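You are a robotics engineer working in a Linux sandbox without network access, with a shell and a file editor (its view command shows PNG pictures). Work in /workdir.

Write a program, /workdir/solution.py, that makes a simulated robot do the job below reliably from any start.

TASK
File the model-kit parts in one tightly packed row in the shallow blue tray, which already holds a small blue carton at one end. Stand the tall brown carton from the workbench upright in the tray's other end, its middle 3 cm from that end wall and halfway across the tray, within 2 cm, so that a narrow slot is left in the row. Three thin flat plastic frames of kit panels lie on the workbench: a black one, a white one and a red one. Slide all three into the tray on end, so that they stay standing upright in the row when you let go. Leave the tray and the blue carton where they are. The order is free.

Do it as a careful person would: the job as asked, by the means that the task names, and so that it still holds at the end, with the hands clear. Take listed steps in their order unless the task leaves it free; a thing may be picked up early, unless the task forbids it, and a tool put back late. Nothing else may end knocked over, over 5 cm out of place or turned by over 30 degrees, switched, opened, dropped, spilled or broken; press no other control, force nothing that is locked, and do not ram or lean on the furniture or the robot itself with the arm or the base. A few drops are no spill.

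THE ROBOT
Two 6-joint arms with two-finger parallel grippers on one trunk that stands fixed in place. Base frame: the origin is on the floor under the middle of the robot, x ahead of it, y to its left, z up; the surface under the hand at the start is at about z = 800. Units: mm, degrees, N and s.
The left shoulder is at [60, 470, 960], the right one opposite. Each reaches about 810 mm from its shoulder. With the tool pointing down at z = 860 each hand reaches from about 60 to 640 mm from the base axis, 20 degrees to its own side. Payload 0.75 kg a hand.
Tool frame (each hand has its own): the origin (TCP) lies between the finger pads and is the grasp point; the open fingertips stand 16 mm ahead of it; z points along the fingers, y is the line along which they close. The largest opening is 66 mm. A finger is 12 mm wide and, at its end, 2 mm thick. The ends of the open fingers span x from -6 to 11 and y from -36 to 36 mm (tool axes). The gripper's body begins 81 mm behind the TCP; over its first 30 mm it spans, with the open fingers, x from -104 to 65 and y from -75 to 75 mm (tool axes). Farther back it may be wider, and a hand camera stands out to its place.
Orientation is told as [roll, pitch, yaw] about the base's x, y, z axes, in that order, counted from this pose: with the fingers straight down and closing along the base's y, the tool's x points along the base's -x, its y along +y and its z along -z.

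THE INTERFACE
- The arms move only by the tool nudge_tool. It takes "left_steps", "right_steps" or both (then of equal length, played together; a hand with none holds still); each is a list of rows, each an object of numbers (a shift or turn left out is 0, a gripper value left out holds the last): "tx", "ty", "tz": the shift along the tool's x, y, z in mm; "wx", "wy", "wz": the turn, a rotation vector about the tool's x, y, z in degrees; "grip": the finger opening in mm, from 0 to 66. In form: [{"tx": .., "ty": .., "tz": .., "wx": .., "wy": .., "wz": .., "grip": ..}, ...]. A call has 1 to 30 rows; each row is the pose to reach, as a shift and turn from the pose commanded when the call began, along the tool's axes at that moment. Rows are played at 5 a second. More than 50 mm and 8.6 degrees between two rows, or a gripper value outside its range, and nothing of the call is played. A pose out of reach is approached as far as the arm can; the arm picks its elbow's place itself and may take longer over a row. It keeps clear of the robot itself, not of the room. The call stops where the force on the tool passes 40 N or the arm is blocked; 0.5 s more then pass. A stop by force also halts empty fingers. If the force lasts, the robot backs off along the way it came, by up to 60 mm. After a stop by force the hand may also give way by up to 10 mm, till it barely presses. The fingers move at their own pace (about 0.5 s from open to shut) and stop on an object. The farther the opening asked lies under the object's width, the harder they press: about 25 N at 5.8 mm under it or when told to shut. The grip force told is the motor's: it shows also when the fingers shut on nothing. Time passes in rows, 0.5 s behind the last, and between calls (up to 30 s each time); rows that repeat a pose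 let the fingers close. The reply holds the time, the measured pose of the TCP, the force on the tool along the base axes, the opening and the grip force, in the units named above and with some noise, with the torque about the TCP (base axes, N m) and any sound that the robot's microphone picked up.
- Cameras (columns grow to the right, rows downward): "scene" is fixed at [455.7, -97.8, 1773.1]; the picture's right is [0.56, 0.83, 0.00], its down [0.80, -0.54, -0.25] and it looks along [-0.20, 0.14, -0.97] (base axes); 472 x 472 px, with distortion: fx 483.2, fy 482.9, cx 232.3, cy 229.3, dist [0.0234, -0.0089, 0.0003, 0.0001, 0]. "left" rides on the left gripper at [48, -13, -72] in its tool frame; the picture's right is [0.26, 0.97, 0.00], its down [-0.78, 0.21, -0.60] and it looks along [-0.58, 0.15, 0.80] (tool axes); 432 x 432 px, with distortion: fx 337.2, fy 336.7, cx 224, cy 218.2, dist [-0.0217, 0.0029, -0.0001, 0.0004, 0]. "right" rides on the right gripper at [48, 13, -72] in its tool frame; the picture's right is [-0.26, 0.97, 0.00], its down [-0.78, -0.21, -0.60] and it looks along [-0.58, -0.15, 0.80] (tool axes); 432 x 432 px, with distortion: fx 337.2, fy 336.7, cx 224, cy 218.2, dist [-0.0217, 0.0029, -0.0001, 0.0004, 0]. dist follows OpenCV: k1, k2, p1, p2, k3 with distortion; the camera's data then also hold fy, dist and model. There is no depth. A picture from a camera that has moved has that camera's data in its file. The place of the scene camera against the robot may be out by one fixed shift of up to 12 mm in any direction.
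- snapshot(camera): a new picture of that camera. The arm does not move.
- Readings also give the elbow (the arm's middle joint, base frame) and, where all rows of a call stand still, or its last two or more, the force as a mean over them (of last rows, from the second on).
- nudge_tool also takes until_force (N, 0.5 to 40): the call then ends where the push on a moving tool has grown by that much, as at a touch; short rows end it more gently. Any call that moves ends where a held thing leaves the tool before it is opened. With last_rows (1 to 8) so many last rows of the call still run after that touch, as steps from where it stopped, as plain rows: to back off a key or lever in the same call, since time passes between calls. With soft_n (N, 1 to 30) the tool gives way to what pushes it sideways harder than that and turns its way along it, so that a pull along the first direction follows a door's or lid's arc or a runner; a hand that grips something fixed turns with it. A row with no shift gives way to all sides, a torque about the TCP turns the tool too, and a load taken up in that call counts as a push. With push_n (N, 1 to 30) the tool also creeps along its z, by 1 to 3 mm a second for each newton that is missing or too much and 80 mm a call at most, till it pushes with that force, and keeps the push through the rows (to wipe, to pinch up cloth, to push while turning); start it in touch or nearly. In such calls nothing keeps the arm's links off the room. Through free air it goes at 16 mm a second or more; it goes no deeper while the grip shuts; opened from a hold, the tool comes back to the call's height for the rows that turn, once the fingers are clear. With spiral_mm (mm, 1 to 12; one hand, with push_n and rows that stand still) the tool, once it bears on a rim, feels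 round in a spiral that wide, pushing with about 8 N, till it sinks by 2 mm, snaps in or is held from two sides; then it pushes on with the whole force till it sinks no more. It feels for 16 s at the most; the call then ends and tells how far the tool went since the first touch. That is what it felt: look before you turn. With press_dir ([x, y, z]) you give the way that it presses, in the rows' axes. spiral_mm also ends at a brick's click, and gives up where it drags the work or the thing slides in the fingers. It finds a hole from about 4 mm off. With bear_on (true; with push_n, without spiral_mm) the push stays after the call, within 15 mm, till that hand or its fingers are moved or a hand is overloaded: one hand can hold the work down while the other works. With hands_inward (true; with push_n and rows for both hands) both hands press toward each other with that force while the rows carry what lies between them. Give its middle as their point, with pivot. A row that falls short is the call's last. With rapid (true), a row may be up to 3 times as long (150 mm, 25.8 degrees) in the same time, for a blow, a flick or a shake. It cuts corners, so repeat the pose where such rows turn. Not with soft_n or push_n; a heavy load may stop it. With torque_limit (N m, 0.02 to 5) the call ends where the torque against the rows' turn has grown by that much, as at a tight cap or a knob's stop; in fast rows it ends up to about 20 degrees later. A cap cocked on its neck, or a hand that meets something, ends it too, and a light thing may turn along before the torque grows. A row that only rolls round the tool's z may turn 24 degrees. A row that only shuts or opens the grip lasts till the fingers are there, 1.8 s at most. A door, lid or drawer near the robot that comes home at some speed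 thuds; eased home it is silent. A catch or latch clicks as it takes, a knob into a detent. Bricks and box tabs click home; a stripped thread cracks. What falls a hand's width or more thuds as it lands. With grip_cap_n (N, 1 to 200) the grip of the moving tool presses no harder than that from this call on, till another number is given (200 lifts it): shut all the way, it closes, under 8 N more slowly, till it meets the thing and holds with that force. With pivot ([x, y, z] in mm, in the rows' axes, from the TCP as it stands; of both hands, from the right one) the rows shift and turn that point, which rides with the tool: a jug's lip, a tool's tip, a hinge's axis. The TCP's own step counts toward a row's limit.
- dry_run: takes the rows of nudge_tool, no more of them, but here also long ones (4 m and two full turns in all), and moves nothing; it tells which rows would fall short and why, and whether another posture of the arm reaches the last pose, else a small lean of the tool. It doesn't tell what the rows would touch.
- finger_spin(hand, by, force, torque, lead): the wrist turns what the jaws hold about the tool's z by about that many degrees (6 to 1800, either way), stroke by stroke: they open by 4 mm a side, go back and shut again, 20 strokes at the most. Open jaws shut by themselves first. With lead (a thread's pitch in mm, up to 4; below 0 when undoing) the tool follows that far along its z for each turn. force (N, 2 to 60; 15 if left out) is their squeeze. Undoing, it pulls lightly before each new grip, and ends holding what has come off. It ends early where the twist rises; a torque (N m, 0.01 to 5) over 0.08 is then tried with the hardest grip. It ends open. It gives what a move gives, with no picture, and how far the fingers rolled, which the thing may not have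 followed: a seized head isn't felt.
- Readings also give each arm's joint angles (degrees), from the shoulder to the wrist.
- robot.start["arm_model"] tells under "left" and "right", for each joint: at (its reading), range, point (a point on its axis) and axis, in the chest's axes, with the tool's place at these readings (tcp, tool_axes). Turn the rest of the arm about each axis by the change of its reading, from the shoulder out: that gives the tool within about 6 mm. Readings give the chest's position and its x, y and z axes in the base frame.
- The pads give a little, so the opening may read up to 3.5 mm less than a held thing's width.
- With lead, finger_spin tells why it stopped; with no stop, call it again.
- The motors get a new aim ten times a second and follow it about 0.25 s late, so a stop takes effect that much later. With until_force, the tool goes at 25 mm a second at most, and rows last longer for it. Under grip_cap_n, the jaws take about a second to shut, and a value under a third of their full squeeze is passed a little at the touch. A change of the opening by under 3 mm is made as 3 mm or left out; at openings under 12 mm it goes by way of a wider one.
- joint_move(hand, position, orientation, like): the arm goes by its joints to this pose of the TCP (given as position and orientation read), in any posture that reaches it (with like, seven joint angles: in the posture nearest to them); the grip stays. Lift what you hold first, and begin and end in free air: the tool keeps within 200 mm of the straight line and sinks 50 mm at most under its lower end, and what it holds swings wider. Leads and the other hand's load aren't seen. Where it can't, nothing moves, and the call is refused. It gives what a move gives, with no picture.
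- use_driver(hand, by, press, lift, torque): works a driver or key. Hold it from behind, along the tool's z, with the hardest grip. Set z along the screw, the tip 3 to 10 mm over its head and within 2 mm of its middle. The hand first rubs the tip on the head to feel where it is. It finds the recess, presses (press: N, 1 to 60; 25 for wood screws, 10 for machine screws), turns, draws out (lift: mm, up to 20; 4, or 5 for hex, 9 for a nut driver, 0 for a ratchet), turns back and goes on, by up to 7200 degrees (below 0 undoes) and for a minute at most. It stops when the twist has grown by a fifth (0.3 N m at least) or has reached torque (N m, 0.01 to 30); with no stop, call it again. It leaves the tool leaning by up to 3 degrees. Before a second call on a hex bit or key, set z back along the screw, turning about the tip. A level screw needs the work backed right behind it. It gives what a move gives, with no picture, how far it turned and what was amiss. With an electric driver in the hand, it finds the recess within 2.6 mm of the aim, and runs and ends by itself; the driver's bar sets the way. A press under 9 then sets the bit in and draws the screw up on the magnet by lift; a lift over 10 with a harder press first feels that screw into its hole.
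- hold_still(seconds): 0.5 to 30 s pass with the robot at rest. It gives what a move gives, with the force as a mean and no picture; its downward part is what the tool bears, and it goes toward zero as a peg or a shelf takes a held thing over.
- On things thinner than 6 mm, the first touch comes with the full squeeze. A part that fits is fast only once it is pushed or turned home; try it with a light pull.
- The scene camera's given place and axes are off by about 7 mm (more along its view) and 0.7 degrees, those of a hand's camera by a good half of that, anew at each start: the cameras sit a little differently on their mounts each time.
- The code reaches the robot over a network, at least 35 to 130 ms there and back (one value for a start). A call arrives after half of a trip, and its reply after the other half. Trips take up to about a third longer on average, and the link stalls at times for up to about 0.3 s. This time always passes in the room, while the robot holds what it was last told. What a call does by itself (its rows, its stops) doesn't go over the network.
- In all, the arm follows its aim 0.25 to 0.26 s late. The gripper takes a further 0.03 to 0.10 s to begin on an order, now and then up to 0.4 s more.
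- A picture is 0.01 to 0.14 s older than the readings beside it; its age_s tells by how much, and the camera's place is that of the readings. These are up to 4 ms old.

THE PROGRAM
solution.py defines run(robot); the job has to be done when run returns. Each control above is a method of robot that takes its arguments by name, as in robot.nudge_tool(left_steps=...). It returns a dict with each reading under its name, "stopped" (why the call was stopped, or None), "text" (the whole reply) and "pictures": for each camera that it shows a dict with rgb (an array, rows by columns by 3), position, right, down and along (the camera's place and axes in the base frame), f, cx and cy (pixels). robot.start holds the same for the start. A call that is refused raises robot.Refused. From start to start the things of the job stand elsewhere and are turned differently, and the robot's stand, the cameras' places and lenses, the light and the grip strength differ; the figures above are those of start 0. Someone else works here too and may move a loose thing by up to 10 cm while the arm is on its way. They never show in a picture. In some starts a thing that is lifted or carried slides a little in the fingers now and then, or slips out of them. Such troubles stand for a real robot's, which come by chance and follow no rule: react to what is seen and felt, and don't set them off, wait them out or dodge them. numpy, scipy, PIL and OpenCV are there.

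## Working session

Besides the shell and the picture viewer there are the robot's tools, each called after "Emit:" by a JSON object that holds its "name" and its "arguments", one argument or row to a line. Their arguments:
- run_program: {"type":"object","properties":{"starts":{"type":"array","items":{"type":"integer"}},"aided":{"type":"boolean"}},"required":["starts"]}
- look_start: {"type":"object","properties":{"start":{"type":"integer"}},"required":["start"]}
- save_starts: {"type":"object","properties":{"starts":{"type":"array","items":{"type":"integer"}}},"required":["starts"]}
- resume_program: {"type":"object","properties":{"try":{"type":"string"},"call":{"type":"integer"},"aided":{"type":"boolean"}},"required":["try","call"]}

Start 0 reads:
time: 0.0
left_position: [322.0, 266.7, 1059.2]
left_orientation: [0.4, 0.6, 0.0]
left_force: [0.5, -0.2, 0.1]
left_torque: [0.03, -0.06, 0.03]
left_finger_gap: 66.0
left_finger_force: 0.3
left_joint angles: [37.7, -4.8, 0.0, 95.8, 0.1, 89.8, 37.6]
left_elbow: [86.9, 449.2, 1263.9]
right_position: [282.1, -67.7, 1056.1]
right_orientation: [-0.5, 0.3, -0.1]
right_force: [-0.2, 0.1, 0.3]
right_torque: [-0.01, -0.01, -0.02]
right_finger_gap: 66.0
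right_finger_force: 0.1
right_joint angles: [61.1, 21.2, 0.0, 61.6, 0.1, 97.8, 61.1]
right_elbow: [139.0, -326.1, 1218.0]
chest position: [-0.1, -0.0, 959.9]
chest axes: [[1.0, 0.0, 0.0], [0.0, 1.0, 0.0], [0.0, 0.0, 1.0]]
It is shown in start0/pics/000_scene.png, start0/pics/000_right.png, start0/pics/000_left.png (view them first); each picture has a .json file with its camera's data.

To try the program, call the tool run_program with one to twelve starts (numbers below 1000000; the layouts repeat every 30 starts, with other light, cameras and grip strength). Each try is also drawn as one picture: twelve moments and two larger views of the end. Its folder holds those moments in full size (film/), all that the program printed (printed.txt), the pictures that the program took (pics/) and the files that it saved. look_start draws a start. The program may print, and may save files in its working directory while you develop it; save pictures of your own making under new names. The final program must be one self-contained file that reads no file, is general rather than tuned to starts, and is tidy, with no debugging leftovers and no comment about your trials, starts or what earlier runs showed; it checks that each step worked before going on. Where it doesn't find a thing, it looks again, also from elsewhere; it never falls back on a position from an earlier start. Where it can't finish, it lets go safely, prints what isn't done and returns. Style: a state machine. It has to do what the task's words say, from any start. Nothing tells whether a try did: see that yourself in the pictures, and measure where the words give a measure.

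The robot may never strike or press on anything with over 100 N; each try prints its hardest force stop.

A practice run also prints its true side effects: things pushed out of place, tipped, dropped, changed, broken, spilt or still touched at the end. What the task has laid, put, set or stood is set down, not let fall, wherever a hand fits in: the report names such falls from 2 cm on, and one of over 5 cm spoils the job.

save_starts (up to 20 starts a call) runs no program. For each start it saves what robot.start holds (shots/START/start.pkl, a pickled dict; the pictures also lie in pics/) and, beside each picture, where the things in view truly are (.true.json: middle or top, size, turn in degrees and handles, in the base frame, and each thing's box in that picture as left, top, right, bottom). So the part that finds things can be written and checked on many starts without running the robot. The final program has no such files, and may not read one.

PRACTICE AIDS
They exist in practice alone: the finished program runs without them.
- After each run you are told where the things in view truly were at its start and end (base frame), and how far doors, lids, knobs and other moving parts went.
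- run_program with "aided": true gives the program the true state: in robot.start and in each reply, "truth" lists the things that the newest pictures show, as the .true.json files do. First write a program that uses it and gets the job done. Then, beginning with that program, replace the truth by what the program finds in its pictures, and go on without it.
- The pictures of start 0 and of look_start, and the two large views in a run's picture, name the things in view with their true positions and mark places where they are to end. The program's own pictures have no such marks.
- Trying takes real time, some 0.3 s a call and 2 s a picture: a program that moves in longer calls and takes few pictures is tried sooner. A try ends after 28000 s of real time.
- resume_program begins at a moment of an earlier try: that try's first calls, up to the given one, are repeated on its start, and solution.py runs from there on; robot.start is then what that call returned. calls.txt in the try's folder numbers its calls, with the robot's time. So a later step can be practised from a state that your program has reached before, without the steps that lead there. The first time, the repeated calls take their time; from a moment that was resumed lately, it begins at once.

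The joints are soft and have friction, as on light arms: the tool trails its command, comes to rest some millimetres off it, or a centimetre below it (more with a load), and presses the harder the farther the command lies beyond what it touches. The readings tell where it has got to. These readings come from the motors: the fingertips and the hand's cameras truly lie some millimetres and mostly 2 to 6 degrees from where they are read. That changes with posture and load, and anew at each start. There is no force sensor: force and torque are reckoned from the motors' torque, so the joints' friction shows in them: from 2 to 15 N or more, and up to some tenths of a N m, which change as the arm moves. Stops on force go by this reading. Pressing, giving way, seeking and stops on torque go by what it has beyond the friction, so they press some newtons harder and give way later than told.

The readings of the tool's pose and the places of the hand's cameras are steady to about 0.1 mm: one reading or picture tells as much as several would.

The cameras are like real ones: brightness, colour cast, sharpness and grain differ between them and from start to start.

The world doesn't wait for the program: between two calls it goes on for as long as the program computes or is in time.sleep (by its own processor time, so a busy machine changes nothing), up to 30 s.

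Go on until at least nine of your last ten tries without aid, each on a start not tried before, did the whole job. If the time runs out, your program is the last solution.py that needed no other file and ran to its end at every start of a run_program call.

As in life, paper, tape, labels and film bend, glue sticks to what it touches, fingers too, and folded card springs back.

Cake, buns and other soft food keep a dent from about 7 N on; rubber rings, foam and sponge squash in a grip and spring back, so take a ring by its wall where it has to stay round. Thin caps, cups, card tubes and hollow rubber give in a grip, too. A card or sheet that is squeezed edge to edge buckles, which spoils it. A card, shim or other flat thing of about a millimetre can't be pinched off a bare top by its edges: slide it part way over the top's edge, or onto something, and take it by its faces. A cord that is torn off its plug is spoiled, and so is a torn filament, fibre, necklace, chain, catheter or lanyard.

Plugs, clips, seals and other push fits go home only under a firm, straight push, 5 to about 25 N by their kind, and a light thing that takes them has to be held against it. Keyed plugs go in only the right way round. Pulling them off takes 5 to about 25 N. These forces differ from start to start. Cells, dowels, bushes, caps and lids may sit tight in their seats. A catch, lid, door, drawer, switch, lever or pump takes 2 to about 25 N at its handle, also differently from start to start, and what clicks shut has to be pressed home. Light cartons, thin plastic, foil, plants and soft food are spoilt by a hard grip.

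```bash
cd /workdir && ls -laR . | head -50 && cat start0/pics/*.json; nproc; python3 -c "import cv2, scipy, numpy; print(cv2.__version__, scipy.__version__, numpy.__version__)"
```

```text
.:
total 16
drwxr-xr-x  4 agent agent 4096 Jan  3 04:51 .
drwxr-xr-x 22 root  root  4096 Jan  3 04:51 ..
drwxr-xr-x  2 agent agent 4096 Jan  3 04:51 pics
drwxr-xr-x  3 agent agent 4096 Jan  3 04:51 start0

./pics:
total 8
drwxr-xr-x 2 agent agent 4096 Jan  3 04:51 .
drwxr-xr-x 4 agent agent 4096 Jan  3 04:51 ..

./start0:
total 12
drwxr-xr-x 3 agent agent 4096 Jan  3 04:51 .
drwxr-xr-x 4 agent agent 4096 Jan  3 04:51 ..
drwxr-xr-x 2 agent agent 4096 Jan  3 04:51 pics

./start0/pics:
total 912
drwxr-xr-x 2 agent agent   4096 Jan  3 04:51 .
drwxr-xr-x 3 agent agent   4096 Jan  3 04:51 ..
-rw-r--r-- 1 agent agent    275 Jan  1  1970 000_left.json
-rw-r--r-- 1 agent agent 260232 Jan  1  1970 000_left.png
-rw-r--r-- 1 agent agent    275 Jan  1  1970 000_right.json
-rw-r--r-- 1 agent agent 274147 Jan  1  1970 000_right.png
-rw-r--r-- 1 agent agent    273 Jan  1  1970 000_scene.json
-rw-r--r-- 1 agent agent 374973 Jan  1  1970 000_scene.png
{"position": [275.8, 253.0, 1132.7], "right": [-0.2565, 0.9665, 0.0101], "down": [0.7826, 0.2016, 0.5889], "along": [0.5672, 0.1589, -0.8081], "f": 337.2, "cx": 224.0, "cy": 218.2, "fy": 336.7, "dist": [-0.0217, 0.0029, -0.0001, 0.0004, 0], "model": "radial", "age_s": 0.032}{"position": [235.2, -54.0, 1128.7], "right": [0.256, 0.9666, -0.0094], "down": [0.7796, -0.2007, 0.5932], "along": [0.5716, -0.1592, -0.805], "f": 337.2, "cx": 224.0, "cy": 218.2, "fy": 336.7, "dist": [-0.0217, 0.0029, -0.0001, 0.0004, 0], "model": "radial", "age_s": 0.029}{"position": [455.7, -97.8, 1773.1], "right": [0.5587, 0.8294, 0.0], "down": [0.8039, -0.5415, -0.2461], "along":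 [-0.2041, 0.1375, -0.9692], "f": 483.2, "cx": 232.3, "cy": 229.3, "fy": 482.9, "dist": [0.0234, -0.0089, 0.0003, 0.0001, 0], "model": "radial", "age_s": 0.056}2
4.12.0 1.16.1 2.3.5
```

View /workdir/start0/pics/000_scene.png

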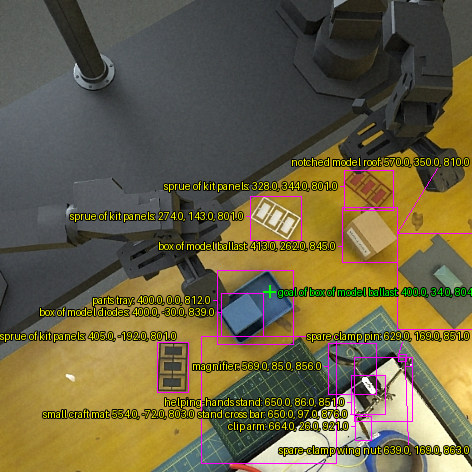

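View /workdir/start0/pics/000_right.png

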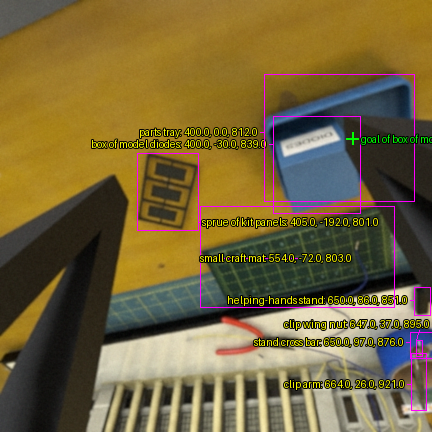

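View /workdir/start0/pics/000_left.png

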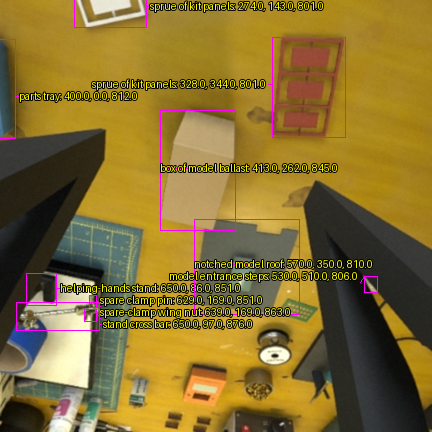

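Emit:
{"name": "save_starts", "arguments": {
  "starts": [0,1,2,3,4,5,6,7,8,9,10,11,12,13,14,15,16,17,18,19]
}}

```text
shots/0: start.pkl, pics/000_scene.true.json, pics/000_right.true.json, pics/000_left.true.json
shots/1: start.pkl, pics/000_scene.true.json, pics/000_right.true.json, pics/000_left.true.json
shots/2: start.pkl, pics/000_scene.true.json, pics/000_right.true.json, pics/000_left.true.json
shots/3: start.pkl, pics/000_scene.true.json, pics/000_right.true.json, pics/000_left.true.json
shots/4: start.pkl, pics/000_scene.true.json, pics/000_right.true.json, pics/000_left.true.json
shots/5: start.pkl, pics/000_scene.true.json, pics/000_right.true.json, pics/000_left.true.json
shots/6: start.pkl, pics/000_scene.true.json, pics/000_right.true.json, pics/000_left.true.json
shots/7: start.pkl, pics/000_scene.true.json, pics/000_right.true.json, pics/000_left.true.json
shots/8: start.pkl, pics/000_scene.true.json, pics/000_right.true.json, pics/000_left.true.json
shots/9: start.pkl, pics/000_scene.true.json, pics/000_right.true.json, pics/000_left.true.json
shots/10: start.pkl, pics/000_scene.true.json, pics/000_right.true.json, pics/000_left.true.json
shots/11: start.pkl, pics/000_scene.true.json, pics/000_right.true.json, pics/000_left.true.json
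shots/12: start.pkl, pics/000_scene.true.json, pics/000_right.true.json, pics/000_left.true.json
shots/13: start.pkl, pics/000_scene.true.json, pics/000_right.true.json, pics/000_left.true.json
shots/14: start.pkl, pics/000_scene.true.json, pics/000_right.true.json, pics/000_left.true.json
shots/15: start.pkl, pics/000_scene.true.json, pics/000_right.true.json, pics/000_left.true.json
shots/16: start.pkl, pics/000_scene.true.json, pics/000_right.true.json, pics/000_left.true.json
shots/17: start.pkl, pics/000_scene.true.json, pics/000_right.true.json, pics/000_left.true.json
shots/18: start.pkl, pics/000_scene.true.json, pics/000_right.true.json, pics/000_left.true.json
shots/19: start.pkl, pics/000_scene.true.json, pics/000_right.true.json, pics/000_left.true.json
```

```bash
cd /workdir && ls -R shots | head -40; cat shots/0/pics/*scene*.true.json
```

```text
shots:
0
1
10
11
12
13
14
15
16
17
18
19
2
3
4
5
6
7
8
9

shots/0:
pics
start.pkl

shots/0/pics:
000_left.json
000_left.png
000_left.true.json
000_right.json
000_right.png
000_right.true.json
000_scene.json
000_scene.png
000_scene.true.json

shots/1:
pics
start.pkl
{"time_s": 0.0, "things": [{"name": "box of model ballast", "centre": [413.0, 262.0, 845.0], "size": [75.0, 50.0, 90.0], "yaw": 0.0, "tilt": 0, "foot_top_z": [800.0, 890.0], "box": [342, 207, 397, 262]}, {"name": "sprue of kit panels", "centre": [405.0, -192.0, 801.0], "size": [55.0, 90.0, 3.0], "yaw": 55.0, "tilt": 0, "foot_top_z": [800.0, 803.0], "box": [157, 342, 188, 392]}, {"name": "helping-hands stand", "centre": [650.0, 86.0, 851.0], "size": [52.0, 49.0, 54.0], "yaw": -91.0, "tilt": 0, "foot_top_z": [824.0, 878.0], "box": [351, 375, 385, 414]}, {"name": "sprue of kit panels", "centre": [274.0, 143.0, 801.0], "size": [55.0, 90.0, 3.0], "yaw": -66.0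, "tilt": 0, "foot_top_z": [800.0, 803.0], "box": [250, 196, 301, 240]}, {"name": "sprue of kit panels", "centre": [328.0, 344.0, 801.0], "size": [55.0, 90.0, 3.0], "yaw": -77.0, "tilt": 0, "foot_top_z": [800.0, 803.0], "box": [344, 170, 393, 210]}, {"name": "box of model diodes", "centre": [400.0, -30.0, 839.0], "size": [60.0, 50.0, 70.0], "yaw": -90.0, "tilt": 0, "foot_top_z": [804.0, 874.0], "box": [221, 293, 263, 336]}, {"name": "parts tray", "centre": [400.0, 0.0, 812.0], "size": [130.0, 90.0, 25.0], "yaw": -90.0, "tilt": 0, "foot_top_z": [800.0, 825.0], "box": [217, 270, 293, 344]}, {"name": "notched model roof", "centre": [570.0, 350.0, 810.0], "size": [116.0, 155.0, 21.0], "yaw": -84.0, "tilt": 0, "foot_top_z": [800.0, 821.0], "box": [397, 233, 477, 329]}, {"name": "small craft mat", "centre": [554.0, -72.0, 803.0], "size": [230.0, 114.0, 2.0], "yaw": -90.0, "tilt": 0, "foot_top_z": [802.0, 804.0], "box": [201, 336, 336, 463]}, {"name": "magnifier", "centre": [569.0, 85.0, 856.0], "handles": [[602.0, 84.0, 871.0]], "moves": "turns", "axis": [0.04, 1.0, 0.0], "pivot": [638.0, 82.0, 881.0], "now": -0.2, "shut_open": [-5.0, 95.0], "box": [328, 343, 376, 394]}, {"name": "spare clamp pin", "centre": [629.0, 169.0, 851.0], "moves": "turns", "axis": [-0.15, 0.63, 0.76], "pivot": [639.0, 172.0, 854.0], "now": -0.0, "shut_open": [-50.0, 50.0], "box": [398, 354, 406, 361]}, {"name": "spare-clamp wing nut", "centre": [639.0, 169.0, 863.0], "handles": [[639.0, 171.0, 865.0]], "moves": "turns", "axis": [0.15, -0.63, -0.76], "pivot": [640.0, 167.0, 860.0], "now": -0.0, "shut_open": [-180.0, 90.0], "box": [405, 357, 412, 366]}, {"name": "clip wing nut", "centre": [647.0, 37.0, 895.0], "handles": [[644.0, 37.0, 895.0]], "moves": "turns", "axis": [0.98, -0.05, -0.2], "pivot": [651.0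, 37.0, 894.0], "now": 0.0, "shut_open": [-180.0, 90.0]}, {"name": "stand cross bar", "centre": [650.0, 97.0, 876.0], "handles": [[645.0, 130.0, 866.0]], "moves": "turns", "axis": [0.0, 0.0, 1.0], "pivot": [640.0, 86.0, 873.0], "now": -0.0, "shut_open": [-60.0, 60.0], "box": [354, 357, 412, 421]}, {"name": "model entrance steps", "centre": [530.0, 510.0, 806.0], "size": [70.0, 40.0, 12.0], "yaw": -86.0, "tilt": 0, "foot_top_z": [800.0, 812.0]}, {"name": "clip arm", "centre": [664.0, 26.0, 921.0], "moves": "turns", "axis": [-0.98, 0.05, 0.2], "pivot": [654.0, 33.0, 893.0], "now": -0.0, "shut_open": [-60.0, 60.0], "box": [355, 416, 371, 440]}]}
```

Emit:
{"name": "save_starts", "arguments": {
  "starts": [20,21,22,23,24,25,26,27,28,29,30,31,32,33,34,35,36,37,38,39]
}}

```text
shots/20: start.pkl, pics/000_scene.true.json, pics/000_right.true.json, pics/000_left.true.json
shots/21: start.pkl, pics/000_scene.true.json, pics/000_right.true.json, pics/000_left.true.json
shots/22: start.pkl, pics/000_scene.true.json, pics/000_right.true.json, pics/000_left.true.json
shots/23: start.pkl, pics/000_scene.true.json, pics/000_right.true.json, pics/000_left.true.json
shots/24: start.pkl, pics/000_scene.true.json, pics/000_right.true.json, pics/000_left.true.json
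shots/25: start.pkl, pics/000_scene.true.json, pics/000_right.true.json, pics/000_left.true.json
shots/26: start.pkl, pics/000_scene.true.json, pics/000_right.true.json, pics/000_left.true.json
shots/27: start.pkl, pics/000_scene.true.json, pics/000_right.true.json, pics/000_left.true.json
shots/28: start.pkl, pics/000_scene.true.json, pics/000_right.true.json, pics/000_left.true.json
shots/29: start.pkl, pics/000_scene.true.json, pics/000_right.true.json, pics/000_left.true.json
shots/30: start.pkl, pics/000_scene.true.json, pics/000_right.true.json, pics/000_left.true.json
shots/31: start.pkl, pics/000_scene.true.json, pics/000_right.true.json, pics/000_left.true.json
shots/32: start.pkl, pics/000_scene.true.json, pics/000_right.true.json, pics/000_left.true.json
shots/33: start.pkl, pics/000_scene.true.json, pics/000_right.true.json, pics/000_left.true.json
shots/34: start.pkl, pics/000_scene.true.json, pics/000_right.true.json, pics/000_left.true.json
shots/35: start.pkl, pics/000_scene.true.json, pics/000_right.true.json, pics/000_left.true.json
shots/36: start.pkl, pics/000_scene.true.json, pics/000_right.true.json, pics/000_left.true.json
shots/37: start.pkl, pics/000_scene.true.json, pics/000_right.true.json, pics/000_left.true.json
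shots/38: start.pkl, pics/000_scene.true.json, pics/000_right.true.json, pics/000_left.true.json
shots/39: start.pkl, pics/000_scene.true.json, pics/000_right.true.json, pics/000_left.true.json
```

```bash
cd /workdir && cat > t0.py <<'E'
import pickle, json, numpy as np
s=pickle.load(open('shots/0/start.pkl','rb'))
for k,v in s.items():
    if k!='pictures': print(k, v)
print({k:[(kk) for kk in v] for k,v in s['pictures'].items()})
for i in range(20):
    s=pickle.load(open(f'shots/{i}/start.pkl','rb'))
    t=json.load(open(f'shots/{i}/pics/000_scene.true.json'))
    print(i, s['left_position'], s['right_position'], s['chest position'], s['pictures']['scene']['position'], s['pictures']['scene']['f'],s['pictures']['scene']['rgb'].shape)
    for th in t['things']:
        if any(w in th['name'] for w in ['ballast','sprue','diodes','tray']):
            print('   ',th['name'],th['centre'],th['size'],th['yaw'],th['tilt'],th['foot_top_z'])
E
python3 t0.py
```

```text
stopped None
text time: 0.0
left_position: [322.0, 266.7, 1059.2]
left_orientation: [0.4, 0.6, 0.0]
left_force: [0.5, -0.2, 0.1]
left_torque: [0.03, -0.06, 0.03]
left_finger_gap: 66.0
left_finger_force: 0.3
left_joint angles: [37.7, -4.8, 0.0, 95.8, 0.1, 89.8, 37.6]
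left_elbow: [86.9, 449.2, 1263.9]
right_position: [282.1, -67.7, 1056.1]
right_orientation: [-0.5, 0.3, -0.1]
right_force: [-0.2, 0.1, 0.3]
right_torque: [-0.01, -0.01, -0.02]
right_finger_gap: 66.0
right_finger_force: 0.1
right_joint angles: [61.1, 21.2, 0.0, 61.6, 0.1, 97.8, 61.1]
right_elbow: [139.0, -326.1, 1218.0]
chest position: [-0.1, -0.0, 959.9]
chest axes: [[1.0, 0.0, 0.0], [0.0, 1.0, 0.0], [0.0, 0.0, 1.0]]
time 0.0
left_position [322.0, 266.7, 1059.2]
left_orientation [0.4, 0.6, 0.0]
left_force [0.5, -0.2, 0.1]
left_torque [0.03, -0.06, 0.03]
left_finger_gap 66.0
left_finger_force 0.3
left_joint angles [37.7, -4.8, 0.0, 95.8, 0.1, 89.8, 37.6]
left_elbow [86.9, 449.2, 1263.9]
right_position [282.1, -67.7, 1056.1]
right_orientation [-0.5, 0.3, -0.1]
right_force [-0.2, 0.1, 0.3]
right_torque [-0.01, -0.01, -0.02]
right_finger_gap 66.0
right_finger_force 0.1
right_joint angles [61.1, 21.2, 0.0, 61.6, 0.1, 97.8, 61.1]
right_elbow [139.0, -326.1, 1218.0]
chest position [-0.1, -0.0, 959.9]
chest axes [[1.0, 0.0, 0.0], [0.0, 1.0, 0.0], [0.0, 0.0, 1.0]]
arm_model {'left': {'at': [37.72, -4.79, 0.0, 95.75, 0.09, 89.77, 37.64], 'range': [[-175.0, 175.0], [-104.0, 70.0], [0.0, 0.0], [2.0, 178.0], [-175.0, 175.0], [-105.0, 126.0], [-175.0, 175.0]], 'point': [[60.0, 470.0, -48.0], [60.0, 470.0, 0.0], [60.0, 470.0, 0.0], [87.1, 449.0, 303.9], [245.3, 326.7, 300.5], [324.4, 265.5, 298.9], [323.2, 266.2, 194.1]], 'axis': [[0.0, 0.0, -1.0], [0.6119, 0.791, 0.0], [0.0, 0.0, 0.0], [0.6119, 0.791, 0.0], [-0.7909, 0.6118, 0.0169], [0.6118, 0.791, -0.0016], [0.0111, -0.0066, 0.9999]], 'slides': [False, False, False, False, False, False, False], 'tcp': [322.2, 266.8, 99.1], 'tool_axes': [[-0.9999, 0.0005, 0.0103], [0.0006, 1.0, 0.0066], [-0.0103, 0.0066, -0.9999]]}, 'right': {'at': [61.09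, 21.19, 0.0, 61.6, 0.06, 97.79, 61.1], 'range': [[-175.0, 175.0], [-104.0, 70.0], [0.0, 0.0], [2.0, 178.0], [-175.0, 175.0], [-105.0, 126.0], [-175.0, 175.0]], 'point': [[60.0, -470.0, -48.1], [60.0, -470.0, 0.0], [60.0, -470.0, 0.0], [139.3, -326.5, 258.2], [235.2, -152.8, 283.3], [283.2, -65.9, 295.9], [282.6, -66.8, 191.1]], 'axis': [[0.0, 0.0, 1.0], [-0.8754, 0.4835, 0.0], [0.0, 0.0, 0.0], [-0.8754, 0.4835, 0.0], [0.4796, 0.8684, 0.1255], [-0.8754, 0.4833, 0.001], [-0.0058, -0.0084, -0.9999]], 'slides': [False, False, False, False, False, False, False], 'tcp': [282.1, -67.6, 96.1], 'tool_axes': [[-1.0, 0.001, 0.005], [0.0009, 1.0, -0.0084], [-0.005, -0.0084, -1.0]]}}
{'scene': ['position', 'right', 'down', 'along', 'f', 'cx', 'cy', 'fy', 'dist', 'model', 'age_s', 'rgb'], 'right': ['position', 'right', 'down', 'along', 'f', 'cx', 'cy', 'fy', 'dist', 'model', 'age_s', 'rgb'], 'left': ['position', 'right', 'down', 'along', 'f', 'cx', 'cy', 'fy', 'dist', 'model', 'age_s', 'rgb']}
0 [322.0, 266.7, 1059.2] [282.1, -67.7, 1056.1] [-0.1, -0.0, 959.9] [ 455.7  -97.8 1773.1] 483.2 (472, 472, 3)
    box of model ballast [413.0, 262.0, 845.0] [75.0, 50.0, 90.0] 0.0 0 [800.0, 890.0]
    sprue of kit panels [405.0, -192.0, 801.0] [55.0, 90.0, 3.0] 55.0 0 [800.0, 803.0]
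    sprue of kit panels [274.0, 143.0, 801.0] [55.0, 90.0, 3.0] -66.0 0 [800.0, 803.0]
    sprue of kit panels [328.0, 344.0, 801.0] [55.0, 90.0, 3.0] -77.0 0 [800.0, 803.0]
    box of model diodes [400.0, -30.0, 839.0] [60.0, 50.0, 70.0] -90.0 0 [804.0, 874.0]
    parts tray [400.0, 0.0, 812.0] [130.0, 90.0, 25.0] -90.0 0 [800.0, 825.0]
1 [424.9, 351.6, 1034.6] [350.8, -43.7, 987.6] [0.3, 0.0, 959.9] [ 409.8    5.6 1881.3] 363.8 (472, 472, 3)
    box of model ballast [528.0, 209.0, 845.0] [75.0, 50.0, 90.0] 0.0 0 [800.0, 890.0]Traceback (most recent call last):
  File "/workdir/t0.py", line 12, in <module>
    print('   ',th['name'],th['centre'],th['size'],th['yaw'],th['tilt'],th['foot_top_z'])
                           ~~^^^^^^^^^^
KeyError: 'centre'
```

```bash
cd /workdir && cat > t0.py <<'E'
import pickle, json, numpy as np
for i in range(33):
    s=pickle.load(open(f'shots/{i}/start.pkl','rb'))
    t=json.load(open(f'shots/{i}/pics/000_scene.true.json'))
    print(i, s['left_position'], s['right_position'], s['chest position'][2], s['pictures']['scene']['position'], s['pictures']['scene']['f'],s['pictures']['left']['f'])
    o=''
    for th in sorted(t['things'],key=lambda t:t['name']):
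        if any(w in th['name'] for w in ['ballast','sprue','diodes','parts tray']):
            if 'centre' in th: o+=' %s%s/%d'%(th['name'].split()[-1][:4],[int(c) for c in th['centre'][:2]],th['yaw']) + ('' if th['size'] in ([75,50,90],[55,90,3],[60,50,70],[130,90,25]) else str(th['size']))
            else: o+=str(th)
    print('   ',o)
E
python3 t0.py
```

```text
0 [322.0, 266.7, 1059.2] [282.1, -67.7, 1056.1] 959.9 [ 455.7  -97.8 1773.1] 483.2 337.2
     ball[413, 262]/0 diod[400, -30]/-90 tray[400, 0]/-90 pane[405, -192]/55 pane[274, 143]/-66 pane[328, 344]/-77
1 [424.9, 351.6, 1034.6] [350.8, -43.7, 987.6] 959.9 [ 409.8    5.6 1881.3] 363.8 337.2
     ball[528, 209]/0 diod[450, -30]/-90{'name': 'parts tray', 'top': [450.0, 0.0, 804.0], 'size': [124.0, 84.0], 'yaw': -90.0} tray[450, 0]/-90 pane[320, -224]/13 pane[359, 147]/8 pane[354, 378]/172
2 [325.2, 140.8, 1030.4] [337.0, -107.3, 1008.8] 960.1 [ 625.8  -50.4 1847.7] 456.1 337.2
     ball[410, 165]/0 diod[400, -80]/-90 tray[400, -50]/-90 pane[264, -339]/3 pane[269, 29]/-40 pane[325, 339]/-39
3 [306.9, 178.0, 1079.3] [321.9, -147.6, 1030.4] 959.9 [ 675.8   -2.4 1798.8] 485.1 337.2
     ball[404, 156]/0 diod[400, -80]/-90{'name': 'parts tray', 'top': [400.0, -50.0, 804.0], 'size': [124.0, 84.0], 'yaw': -90.0} tray[400, -50]/-90 pane[284, -350]/-144 pane[252, 132]/69 pane[367, 264]/59
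4 [321.9, 336.3, 1041.8] [353.4, -13.7, 986.8] 960.2 [ 378.5  226.5 1807.3] 495.5 337.2
     ball[420, 276]/0 diod[400, -30]/-90{'name': 'parts tray', 'top': [400.0, 0.0, 804.0], 'size': [124.0, 84.0], 'yaw': -90.0} tray[400, 0]/-90 pane[296, -27]/-173 pane[282, 238]/158 pane[294, 361]/135
5 [328.7, 132.2, 988.9] [339.5, -97.6, 988.5] 960.1 [ 682.4  293.6 2052.5] 643.4 337.2
     ball[392, 229]/0 diod[400, -80]/-90{'name': 'parts tray', 'top': [400.0, -50.0, 804.0], 'size': [124.0, 84.0], 'yaw': -90.0} tray[400, -50]/-90 pane[315, -312]/-114 pane[372, 112]/-145 pane[268, 193]/113
6 [358.6, 215.8, 1034.5] [283.2, -60.9, 1067.5] 960.0 [ 221.2 -323.  2110.1] 643.4 337.2
     ball[448, 107]/0 diod[400, -80]/-90{'name': 'parts tray', 'top': [400.0, -50.0, 804.0], 'size': [124.0, 84.0], 'yaw': -90.0} tray[400, -50]/-90 pane[237, -154]/-167 pane[264, 125]/128 pane[277, 272]/81
7 [370.6, 194.7, 1035.7] [259.5, -129.9, 1086.1] 960.1 [ 602.1  -26.6 1759. ] 434.2 337.2
     ball[416, 204]/0 diod[500, -80]/-90{'name': 'parts tray', 'top': [500.0, -50.0, 804.0], 'size': [124.0, 84.0], 'yaw': -90.0} tray[500, -50]/-90 pane[445, -188]/-121 pane[397, 7]/6 pane[334, 144]/-5
8 [315.9, 161.3, 1062.1] [328.2, -132.8, 1013.4] 960.2 [ 703.4  -59.9 1704.3] 507.1 337.2
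     ball[420, 159]/0 diod[400, -80]/-90 tray[400, -50]/-90 pane[407, -262]/144 pane[256, 149]/42 pane[355, 237]/-21
9 [422.3, 763.0, 981.0] [308.3, -175.2, 1089.6] 959.9 [ 263.1  397.5 1950.2] 643.4 337.2
     ball[459, 51]/0 diod[450, -130]/-90{'name': 'parts tray', 'top': [450.0, -100.0, 804.0], 'size': [124.0, 84.0], 'yaw': -90.0} tray[450, -100]/-90 pane[443, -300]/-132 pane[357, 48]/15 pane[400, 194]/143
10 [387.2, 319.2, 1036.7] [338.8, -102.5, 988.5] 960.0 [ -21.4  142.9 2128.3] 643.4 337.2
     ball[311, 230]/0 diod[400, -80]/-90{'name': 'parts tray', 'top': [400.0, -50.0, 804.0], 'size': [124.0, 84.0], 'yaw': -90.0} tray[400, -50]/-90 pane[289, -190]/41 pane[263, 94]/121 pane[300, 327]/-105
11 [340.5, 96.2, 989.7] [325.5, -138.9, 1019.1] 959.9 [ 676.7  -49.8 1741.3] 493.8 337.2
     ball[372, 110]/0 diod[400, -130]/-90{'name': 'parts tray', 'top': [400.0, -100.0, 804.0], 'size': [124.0, 84.0], 'yaw': -90.0} tray[400, -100]/-90 pane[317, -279]/89 pane[325, 21]/88 pane[308, 219]/6
12 [342.7, 240.9, 1087.4] [274.6, -93.2, 1069.3] 959.9 [ 598.8  134.  1760.1] 530.7 337.2
     ball[410, 184]/0 diod[450, -80]/-90{'name': 'parts tray', 'top': [450.0, -50.0, 804.0], 'size': [124.0, 84.0], 'yaw': -90.0} tray[450, -50]/-90 pane[452, -194]/-110 pane[300, 85]/37 pane[445, 305]/-121
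13 [337.4, 108.4, 1014.5] [410.0, -284.2, 1012.6] 960.0 [   3.5  -13.  1772.4] 483.4 337.2
     ball[386, 160]/0 diod[400, -130]/-90{'name': 'parts tray', 'top': [400.0, -100.0, 804.0], 'size': [124.0, 84.0], 'yaw': -90.0} tray[400, -100]/-90 pane[267, -382]/67 pane[323, 20]/-106 pane[263, 156]/-104
14 [313.2, 166.4, 1108.2] [348.9, -55.3, 988.6] 960.0 [ 630.2 -265.6 1787.4] 509.3 337.2
     ball[461, 127]/0 diod[450, -30]/-90{'name': 'parts tray', 'top': [450.0, 0.0, 804.0], 'size': [124.0, 84.0], 'yaw': -90.0} tray[450, 0]/-90 pane[380, -293]/-163 pane[416, 232]/144 pane[373, 328]/-93
15 [389.8, 214.3, 1013.6] [346.5, -75.1, 1033.2] 960.1 [  17.3  148.6 1771. ] 458.3 337.2
     ball[359, 200]/0 diod[400, -30]/-90{'name': 'parts tray', 'top': [400.0, 0.0, 804.0], 'size': [124.0, 84.0], 'yaw': -90.0} tray[400, 0]/-90 pane[299, -260]/-9 pane[277, 96]/-81 pane[279, 298]/-8
16 [314.9, 276.4, 1114.0] [349.4, -54.4, 988.7] 959.9 [ 742.1  217.8 2106.9] 643.4 337.2
     ball[414, 134]/0 diod[450, -80]/-90{'name': 'parts tray', 'top': [450.0, -50.0, 804.0], 'size': [124.0, 84.0], 'yaw': -90.0} tray[450, -50]/-90 pane[335, -78]/115 pane[310, 213]/-77 pane[383, 316]/-127
17 [322.1, 147.7, 1019.8] [316.3, -160.1, 1036.7] 960.1 [ 604.    46.2 1775.8] 501.7 337.2
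     ball[448, 97]/0 diod[400, -130]/-90{'name': 'parts tray', 'top': [400.0, -100.0, 804.0], 'size': [124.0, 84.0], 'yaw': -90.0} tray[400, -100]/-90 pane[403, -258]/-149 pane[311, 31]/18 pane[335, 286]/44
18 [358.7, 673.8, 976.6] [371.1, -274.4, 1084.2] 960.0 [ 382.4  483.  1910.2] 636.6 337.2
     ball[479, 75]/0 diod[450, -130]/-90{'name': 'parts tray', 'top': [450.0, -100.0, 804.0], 'size': [124.0, 84.0], 'yaw': -90.0} tray[450, -100]/-90 pane[298, -358]/174 pane[309, -23]/57 pane[356, 123]/63
19 [315.3, 275.4, 1103.6] [289.0, -28.7, 1059.5] 959.9 [ 613.7  150.2 1814.8] 526.7 337.2
     ball[523, 198]/0 diod[450, -30]/-90{'name': 'parts tray', 'top': [450.0, 0.0, 804.0], 'size': [124.0, 84.0], 'yaw': -90.0} tray[450, 0]/-90 pane[353, -157]/-13 pane[303, 157]/-71 pane[403, 355]/-110
20 [382.7, 168.4, 989.7] [342.2, -89.4, 1025.5] 960.0 [ 738.2 -135.8 2045.9] 643.4 337.2
     ball[415, 83]/0 diod[400, -80]/-90 tray[400, -50]/-90 pane[414, -204]/64 pane[285, 94]/147 pane[348, 261]/170
21 [364.3, 206.1, 1033.9] [332.8, -120.3, 989.2] 960.0 [ 422.  -140.3 1839.3] 483.9 337.2
     ball[368, 122]/0 diod[400, -30]/-90 tray[400, 0]/-90 pane[264, -284]/-28 pane[259, 137]/-130 pane[394, 255]/53
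22 [329.0, 131.1, 989.5] [324.1, -142.5, 1028.2] 960.0 [  47.1 -105.3 1740.4] 536.9 337.2
     ball[418, 92]/0 diod[400, -80]/-90 tray[400, -50]/-90 pane[310, -232]/149 pane[283, 22]/28 pane[261, 197]/-37
23 [307.3, 176.4, 1086.7] [319.0, -154.7, 1069.7] 960.2 [ 561.   -28.2 1800.2] 498.2 337.2
     ball[403, 198]/0 diod[400, -130]/-90{'name': 'parts tray', 'top': [400.0, -100.0, 804.0], 'size': [124.0, 84.0], 'yaw': -90.0} tray[400, -100]/-90 pane[376, -288]/-24 pane[265, 72]/104 pane[269, 237]/94
24 [364.2, 300.0, 1081.6] [351.1, -44.8, 988.4] 960.1 [ 732.1  -49.4 2097. ] 643.4 337.2
     ball[295, 248]/0 diod[400, -30]/-90 tray[400, 0]/-90 pane[307, -164]/-80 pane[380, 111]/90 pane[385, 289]/93
25 [355.0, 313.8, 1030.3] [350.9, -46.5, 988.5] 960.2 [ 522.7   70.  1830.4] 491.5 337.2
     ball[455, 171]/0 diod[400, -30]/-90{'name': 'parts tray', 'top': [400.0, 0.0, 804.0], 'size': [124.0, 84.0], 'yaw': -90.0} tray[400, 0]/-90 pane[309, -236]/-167 pane[276, 278]/2 pane[404, 293]/-61
26 [348.9, 231.1, 1066.5] [340.4, -95.5, 988.7] 960.1 [ 661.9  -33.2 1800.1] 501.2 337.2
     ball[394, 188]/0 diod[400, -80]/-90 tray[400, -50]/-90 pane[263, -292]/-57 pane[283, 174]/-34 pane[309, 271]/-77
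27 [355.7, 221.3, 1038.1] [346.0, -75.7, 1030.9] 960.0 [ 662.9   36.7 1808.7] 480.2 337.2
     ball[441, 140]/0 diod[450, -30]/-90{'name': 'parts tray', 'top': [450.0, 0.0, 804.0], 'size': [124.0, 84.0], 'yaw': -90.0} tray[450, 0]/-90 pane[373, -191]/-96 pane[345, 251]/-162 pane[364, 351]/-170
28 [345.6, 235.9, 1073.0] [348.4, -61.6, 987.4] 960.0 [ 368.2 -288.7 1838.2] 448.7 337.2
     ball[447, 163]/0 diod[400, -80]/-90{'name': 'parts tray', 'top': [400.0, -50.0, 804.0], 'size': [124.0, 84.0], 'yaw': -90.0} tray[400, -50]/-90 pane[302, -341]/87 pane[296, 215]/-158 pane[263, 357]/-87
29 [358.2, 298.5, 1090.2] [341.8, -89.2, 988.6] 960.2 [ 160.   282.7 1765.9] 422.8 337.2
     ball[363, 215]/0 diod[400, -80]/-90{'name': 'parts tray', 'top': [400.0, -50.0, 804.0], 'size': [124.0, 84.0], 'yaw': -90.0} tray[400, -50]/-90 pane[270, -93]/-27 pane[254, 80]/-110 pane[291, 296]/102
30 [285.5, 210.3, 1120.1] [285.5, -48.7, 1049.2] 960.0 [ 637.   245.5 1729.7] 507.4 337.2
     ball[413, 262]/0 diod[400, -30]/-90{'name': 'parts tray', 'top': [400.0, 0.0, 804.0], 'size': [124.0, 84.0], 'yaw': -90.0} tray[400, 0]/-90 pane[405, -192]/55 pane[274, 143]/-66 pane[328, 344]/-77
31 [359.0, 214.3, 1039.2] [351.9, -37.9, 1029.8] 960.0 [ 592.6  128.3 1861.9] 488.9 337.2
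     ball[528, 209]/0 diod[450, -30]/-90{'name': 'parts tray', 'top': [450.0, 0.0, 804.0], 'size': [124.0, 84.0], 'yaw': -90.0} tray[450, 0]/-90 pane[320, -224]/13 pane[359, 147]/8 pane[354, 378]/172
32 [362.7, 209.1, 1050.8] [339.3, -99.5, 988.3] 959.9 [ 663.8  164.2 2191.9] 636.9 337.2
     ball[410, 165]/0 diod[400, -80]/-90{'name': 'parts tray', 'top': [400.0, -50.0, 804.0], 'size': [124.0, 84.0], 'yaw': -90.0} tray[400, -50]/-90 pane[264, -339]/3 pane[269, 29]/-40 pane[325, 339]/-39
```

```bash
cd /workdir && cat > mont.py <<'E'
import pickle, sys, numpy as np, cv2
def mont(ims, cols, name):
    while len(ims)%cols: ims.append(np.zeros_like(ims[0]))
    m=np.vstack([np.hstack(ims[i:i+cols]) for i in range(0,len(ims),cols)])
    cv2.imwrite(name, m[...,::-1])
if __name__=='__main__':
    mont([pickle.load(open(f'shots/{i}/start.pkl','rb'))['pictures']['scene']['rgb'] for i in range(12)],4,'m1.png')
E
python3 mont.py
```

```text
(no output)
```

View /workdir/m1.png

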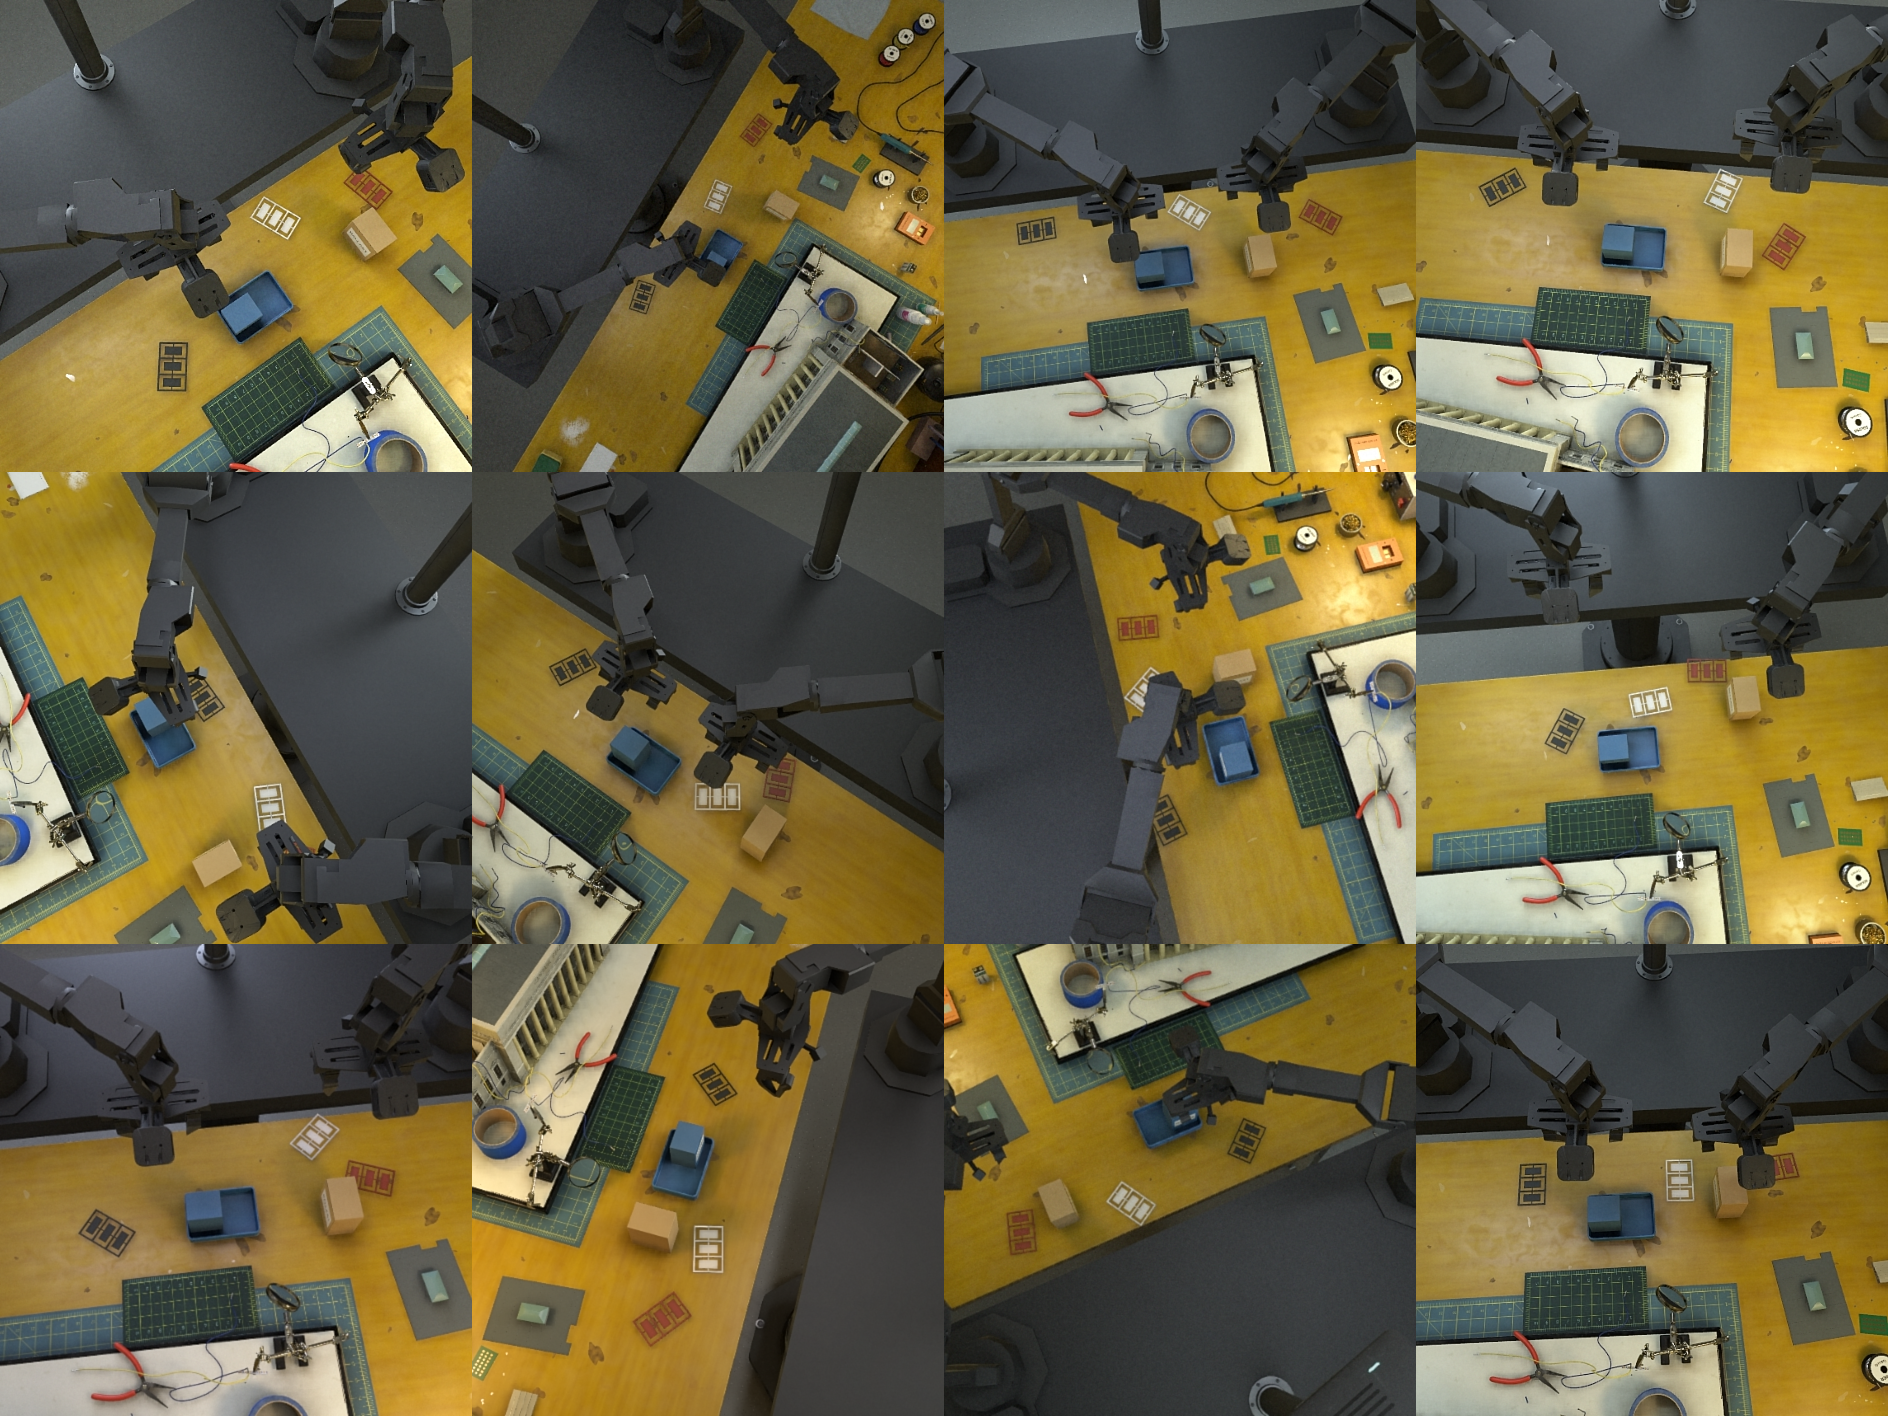

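```bash
cd /workdir && python3 -c "
from mont import *
mont([pickle.load(open(f'shots/{i}/start.pkl','rb'))['pictures'][h]['rgb'] for i in (0,2,4,5,11,20) for h in ('left','right')],4,'m1.png')
"
python3 - <<'E'
import json,glob,pickle
for i in (0,1,7,9):
    names={}
    for f in glob.glob(f'/workdir/shots/{i}/pics/*.true.json'):
        for t in json.load(open(f))['things']:
            names[t['name']]=(t.get('centre',t.get('top')),t.get('size'))
    print(i,{k:v for k,v in names.items() if any(w in k for w in('bench','magn','roof','mat','stand','clip arm'))})
for i in range(8):
    s=pickle.load(open(f'/workdir/shots/{i}/start.pkl','rb'))
    print([(k,s['pictures']['left'][k]) for k in ('f','fy','cx','cy','dist')],[(k,s['pictures']['right'][k]) for k in ('f','cx','cy')], s['arm_model']['left']['point'][1], s['chest axes'])
E
```

```text
0 {'helping-hands stand': ([650.0, 86.0, 851.0], [52.0, 49.0, 54.0]), 'notched model roof': ([570.0, 350.0, 810.0], [116.0, 155.0, 21.0]), 'small craft mat': ([554.0, -72.0, 803.0], [230.0, 114.0, 2.0]), 'magnifier': ([569.0, 85.0, 856.0], None), 'stand cross bar': ([650.0, 97.0, 876.0], None), 'clip arm': ([664.0, 26.0, 921.0], None)}
1 {'helping-hands stand': ([700.0, 86.0, 851.0], [52.0, 49.0, 54.0]), 'notched model roof': ([620.0, 350.0, 810.0], [116.0, 155.0, 21.0]), 'small craft mat': ([604.0, -72.0, 803.0], [230.0, 114.0, 2.0]), 'magnifier': ([619.0, 84.0, 856.0], None), 'magnifier wing nut': ([676.0, 80.0, 886.0], None), 'clip arm': ([714.0, 26.0, 921.0], None)}
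7 {'helping-hands stand': ([750.0, 36.0, 851.0], [52.0, 49.0, 54.0]), 'magnifier': ([669.0, 35.0, 856.0], None), 'notched model roof': ([670.0, 300.0, 810.0], [116.0, 155.0, 21.0]), 'magnifier wing nut': ([725.0, 31.0, 886.0], None), 'stand cross bar': ([750.0, 47.0, 876.0], None)}
9 {'helping-hands stand': ([700.0, -14.0, 851.0], [52.0, 49.0, 54.0]), 'small craft mat': ([604.0, -172.0, 803.0], [230.0, 114.0, 2.0]), 'magnifier': ([619.0, -16.0, 856.0], None)}
[('f', 337.2), ('fy', 336.7), ('cx', 224.0), ('cy', 218.2), ('dist', array([-0.0217,  0.0029, -0.0001,  0.0004,  0.    ]))] [('f', 337.2), ('cx', 224.0), ('cy', 218.2)] [60.0, 470.0, 0.0] [[1.0, 0.0, 0.0], [0.0, 1.0, 0.0], [0.0, 0.0, 1.0]]
[('f', 337.2), ('fy', 336.7), ('cx', 224.0), ('cy', 218.2), ('dist', array([-0.0217,  0.0029, -0.0001,  0.0004,  0.    ]))] [('f', 337.2), ('cx', 224.0), ('cy', 218.2)] [60.0, 470.0, 0.0] [[1.0, -0.0002, 0.0], [0.0002, 1.0, 0.0], [0.0, 0.0, 1.0]]
[('f', 337.2), ('fy', 336.7), ('cx', 224.0), ('cy', 218.2), ('dist', array([-0.0217,  0.0029, -0.0001,  0.0004,  0.    ]))] [('f', 337.2), ('cx', 224.0), ('cy', 218.2)] [60.0, 470.0, 0.0] [[1.0, 0.0, 0.0], [0.0, 1.0, 0.0], [0.0, 0.0, 1.0]]
[('f', 337.2), ('fy', 336.7), ('cx', 224.0), ('cy', 218.2), ('dist', array([-0.0217,  0.0029, -0.0001,  0.0004,  0.    ]))] [('f', 337.2), ('cx', 224.0), ('cy', 218.2)] [60.0, 470.0, 0.0] [[1.0, 0.0, 0.0], [0.0, 1.0, 0.0], [0.0, 0.0, 1.0]]
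[('f', 337.2), ('fy', 336.7), ('cx', 224.0), ('cy', 218.2), ('dist', array([-0.0217,  0.0029, -0.0001,  0.0004,  0.    ]))] [('f', 337.2), ('cx', 224.0), ('cy', 218.2)] [60.0, 470.0, 0.0] [[1.0, -0.0002, 0.0], [0.0002, 1.0, 0.0], [0.0, 0.0, 1.0]]
[('f', 337.2), ('fy', 336.7), ('cx', 224.0), ('cy', 218.2), ('dist', array([-0.0217,  0.0029, -0.0001,  0.0004,  0.    ]))] [('f', 337.2), ('cx', 224.0), ('cy', 218.2)] [60.0, 470.0, 0.0] [[1.0, 0.0, 0.0], [0.0, 1.0, 0.0], [0.0, 0.0, 1.0]]
[('f', 337.2), ('fy', 336.7), ('cx', 224.0), ('cy', 218.2), ('dist', array([-0.0217,  0.0029, -0.0001,  0.0004,  0.    ]))] [('f', 337.2), ('cx', 224.0), ('cy', 218.2)] [60.0, 470.0, 0.0] [[1.0, -0.0002, 0.0], [0.0002, 1.0, 0.0], [0.0, 0.0, 1.0]]
[('f', 337.2), ('fy', 336.7), ('cx', 224.0), ('cy', 218.2), ('dist', array([-0.0217,  0.0029, -0.0001,  0.0004,  0.    ]))] [('f', 337.2), ('cx', 224.0), ('cy', 218.2)] [60.0, 470.0, 0.0] [[1.0, 0.0, 0.0], [0.0, 1.0, 0.0], [0.0, 0.0, 1.0]]
```

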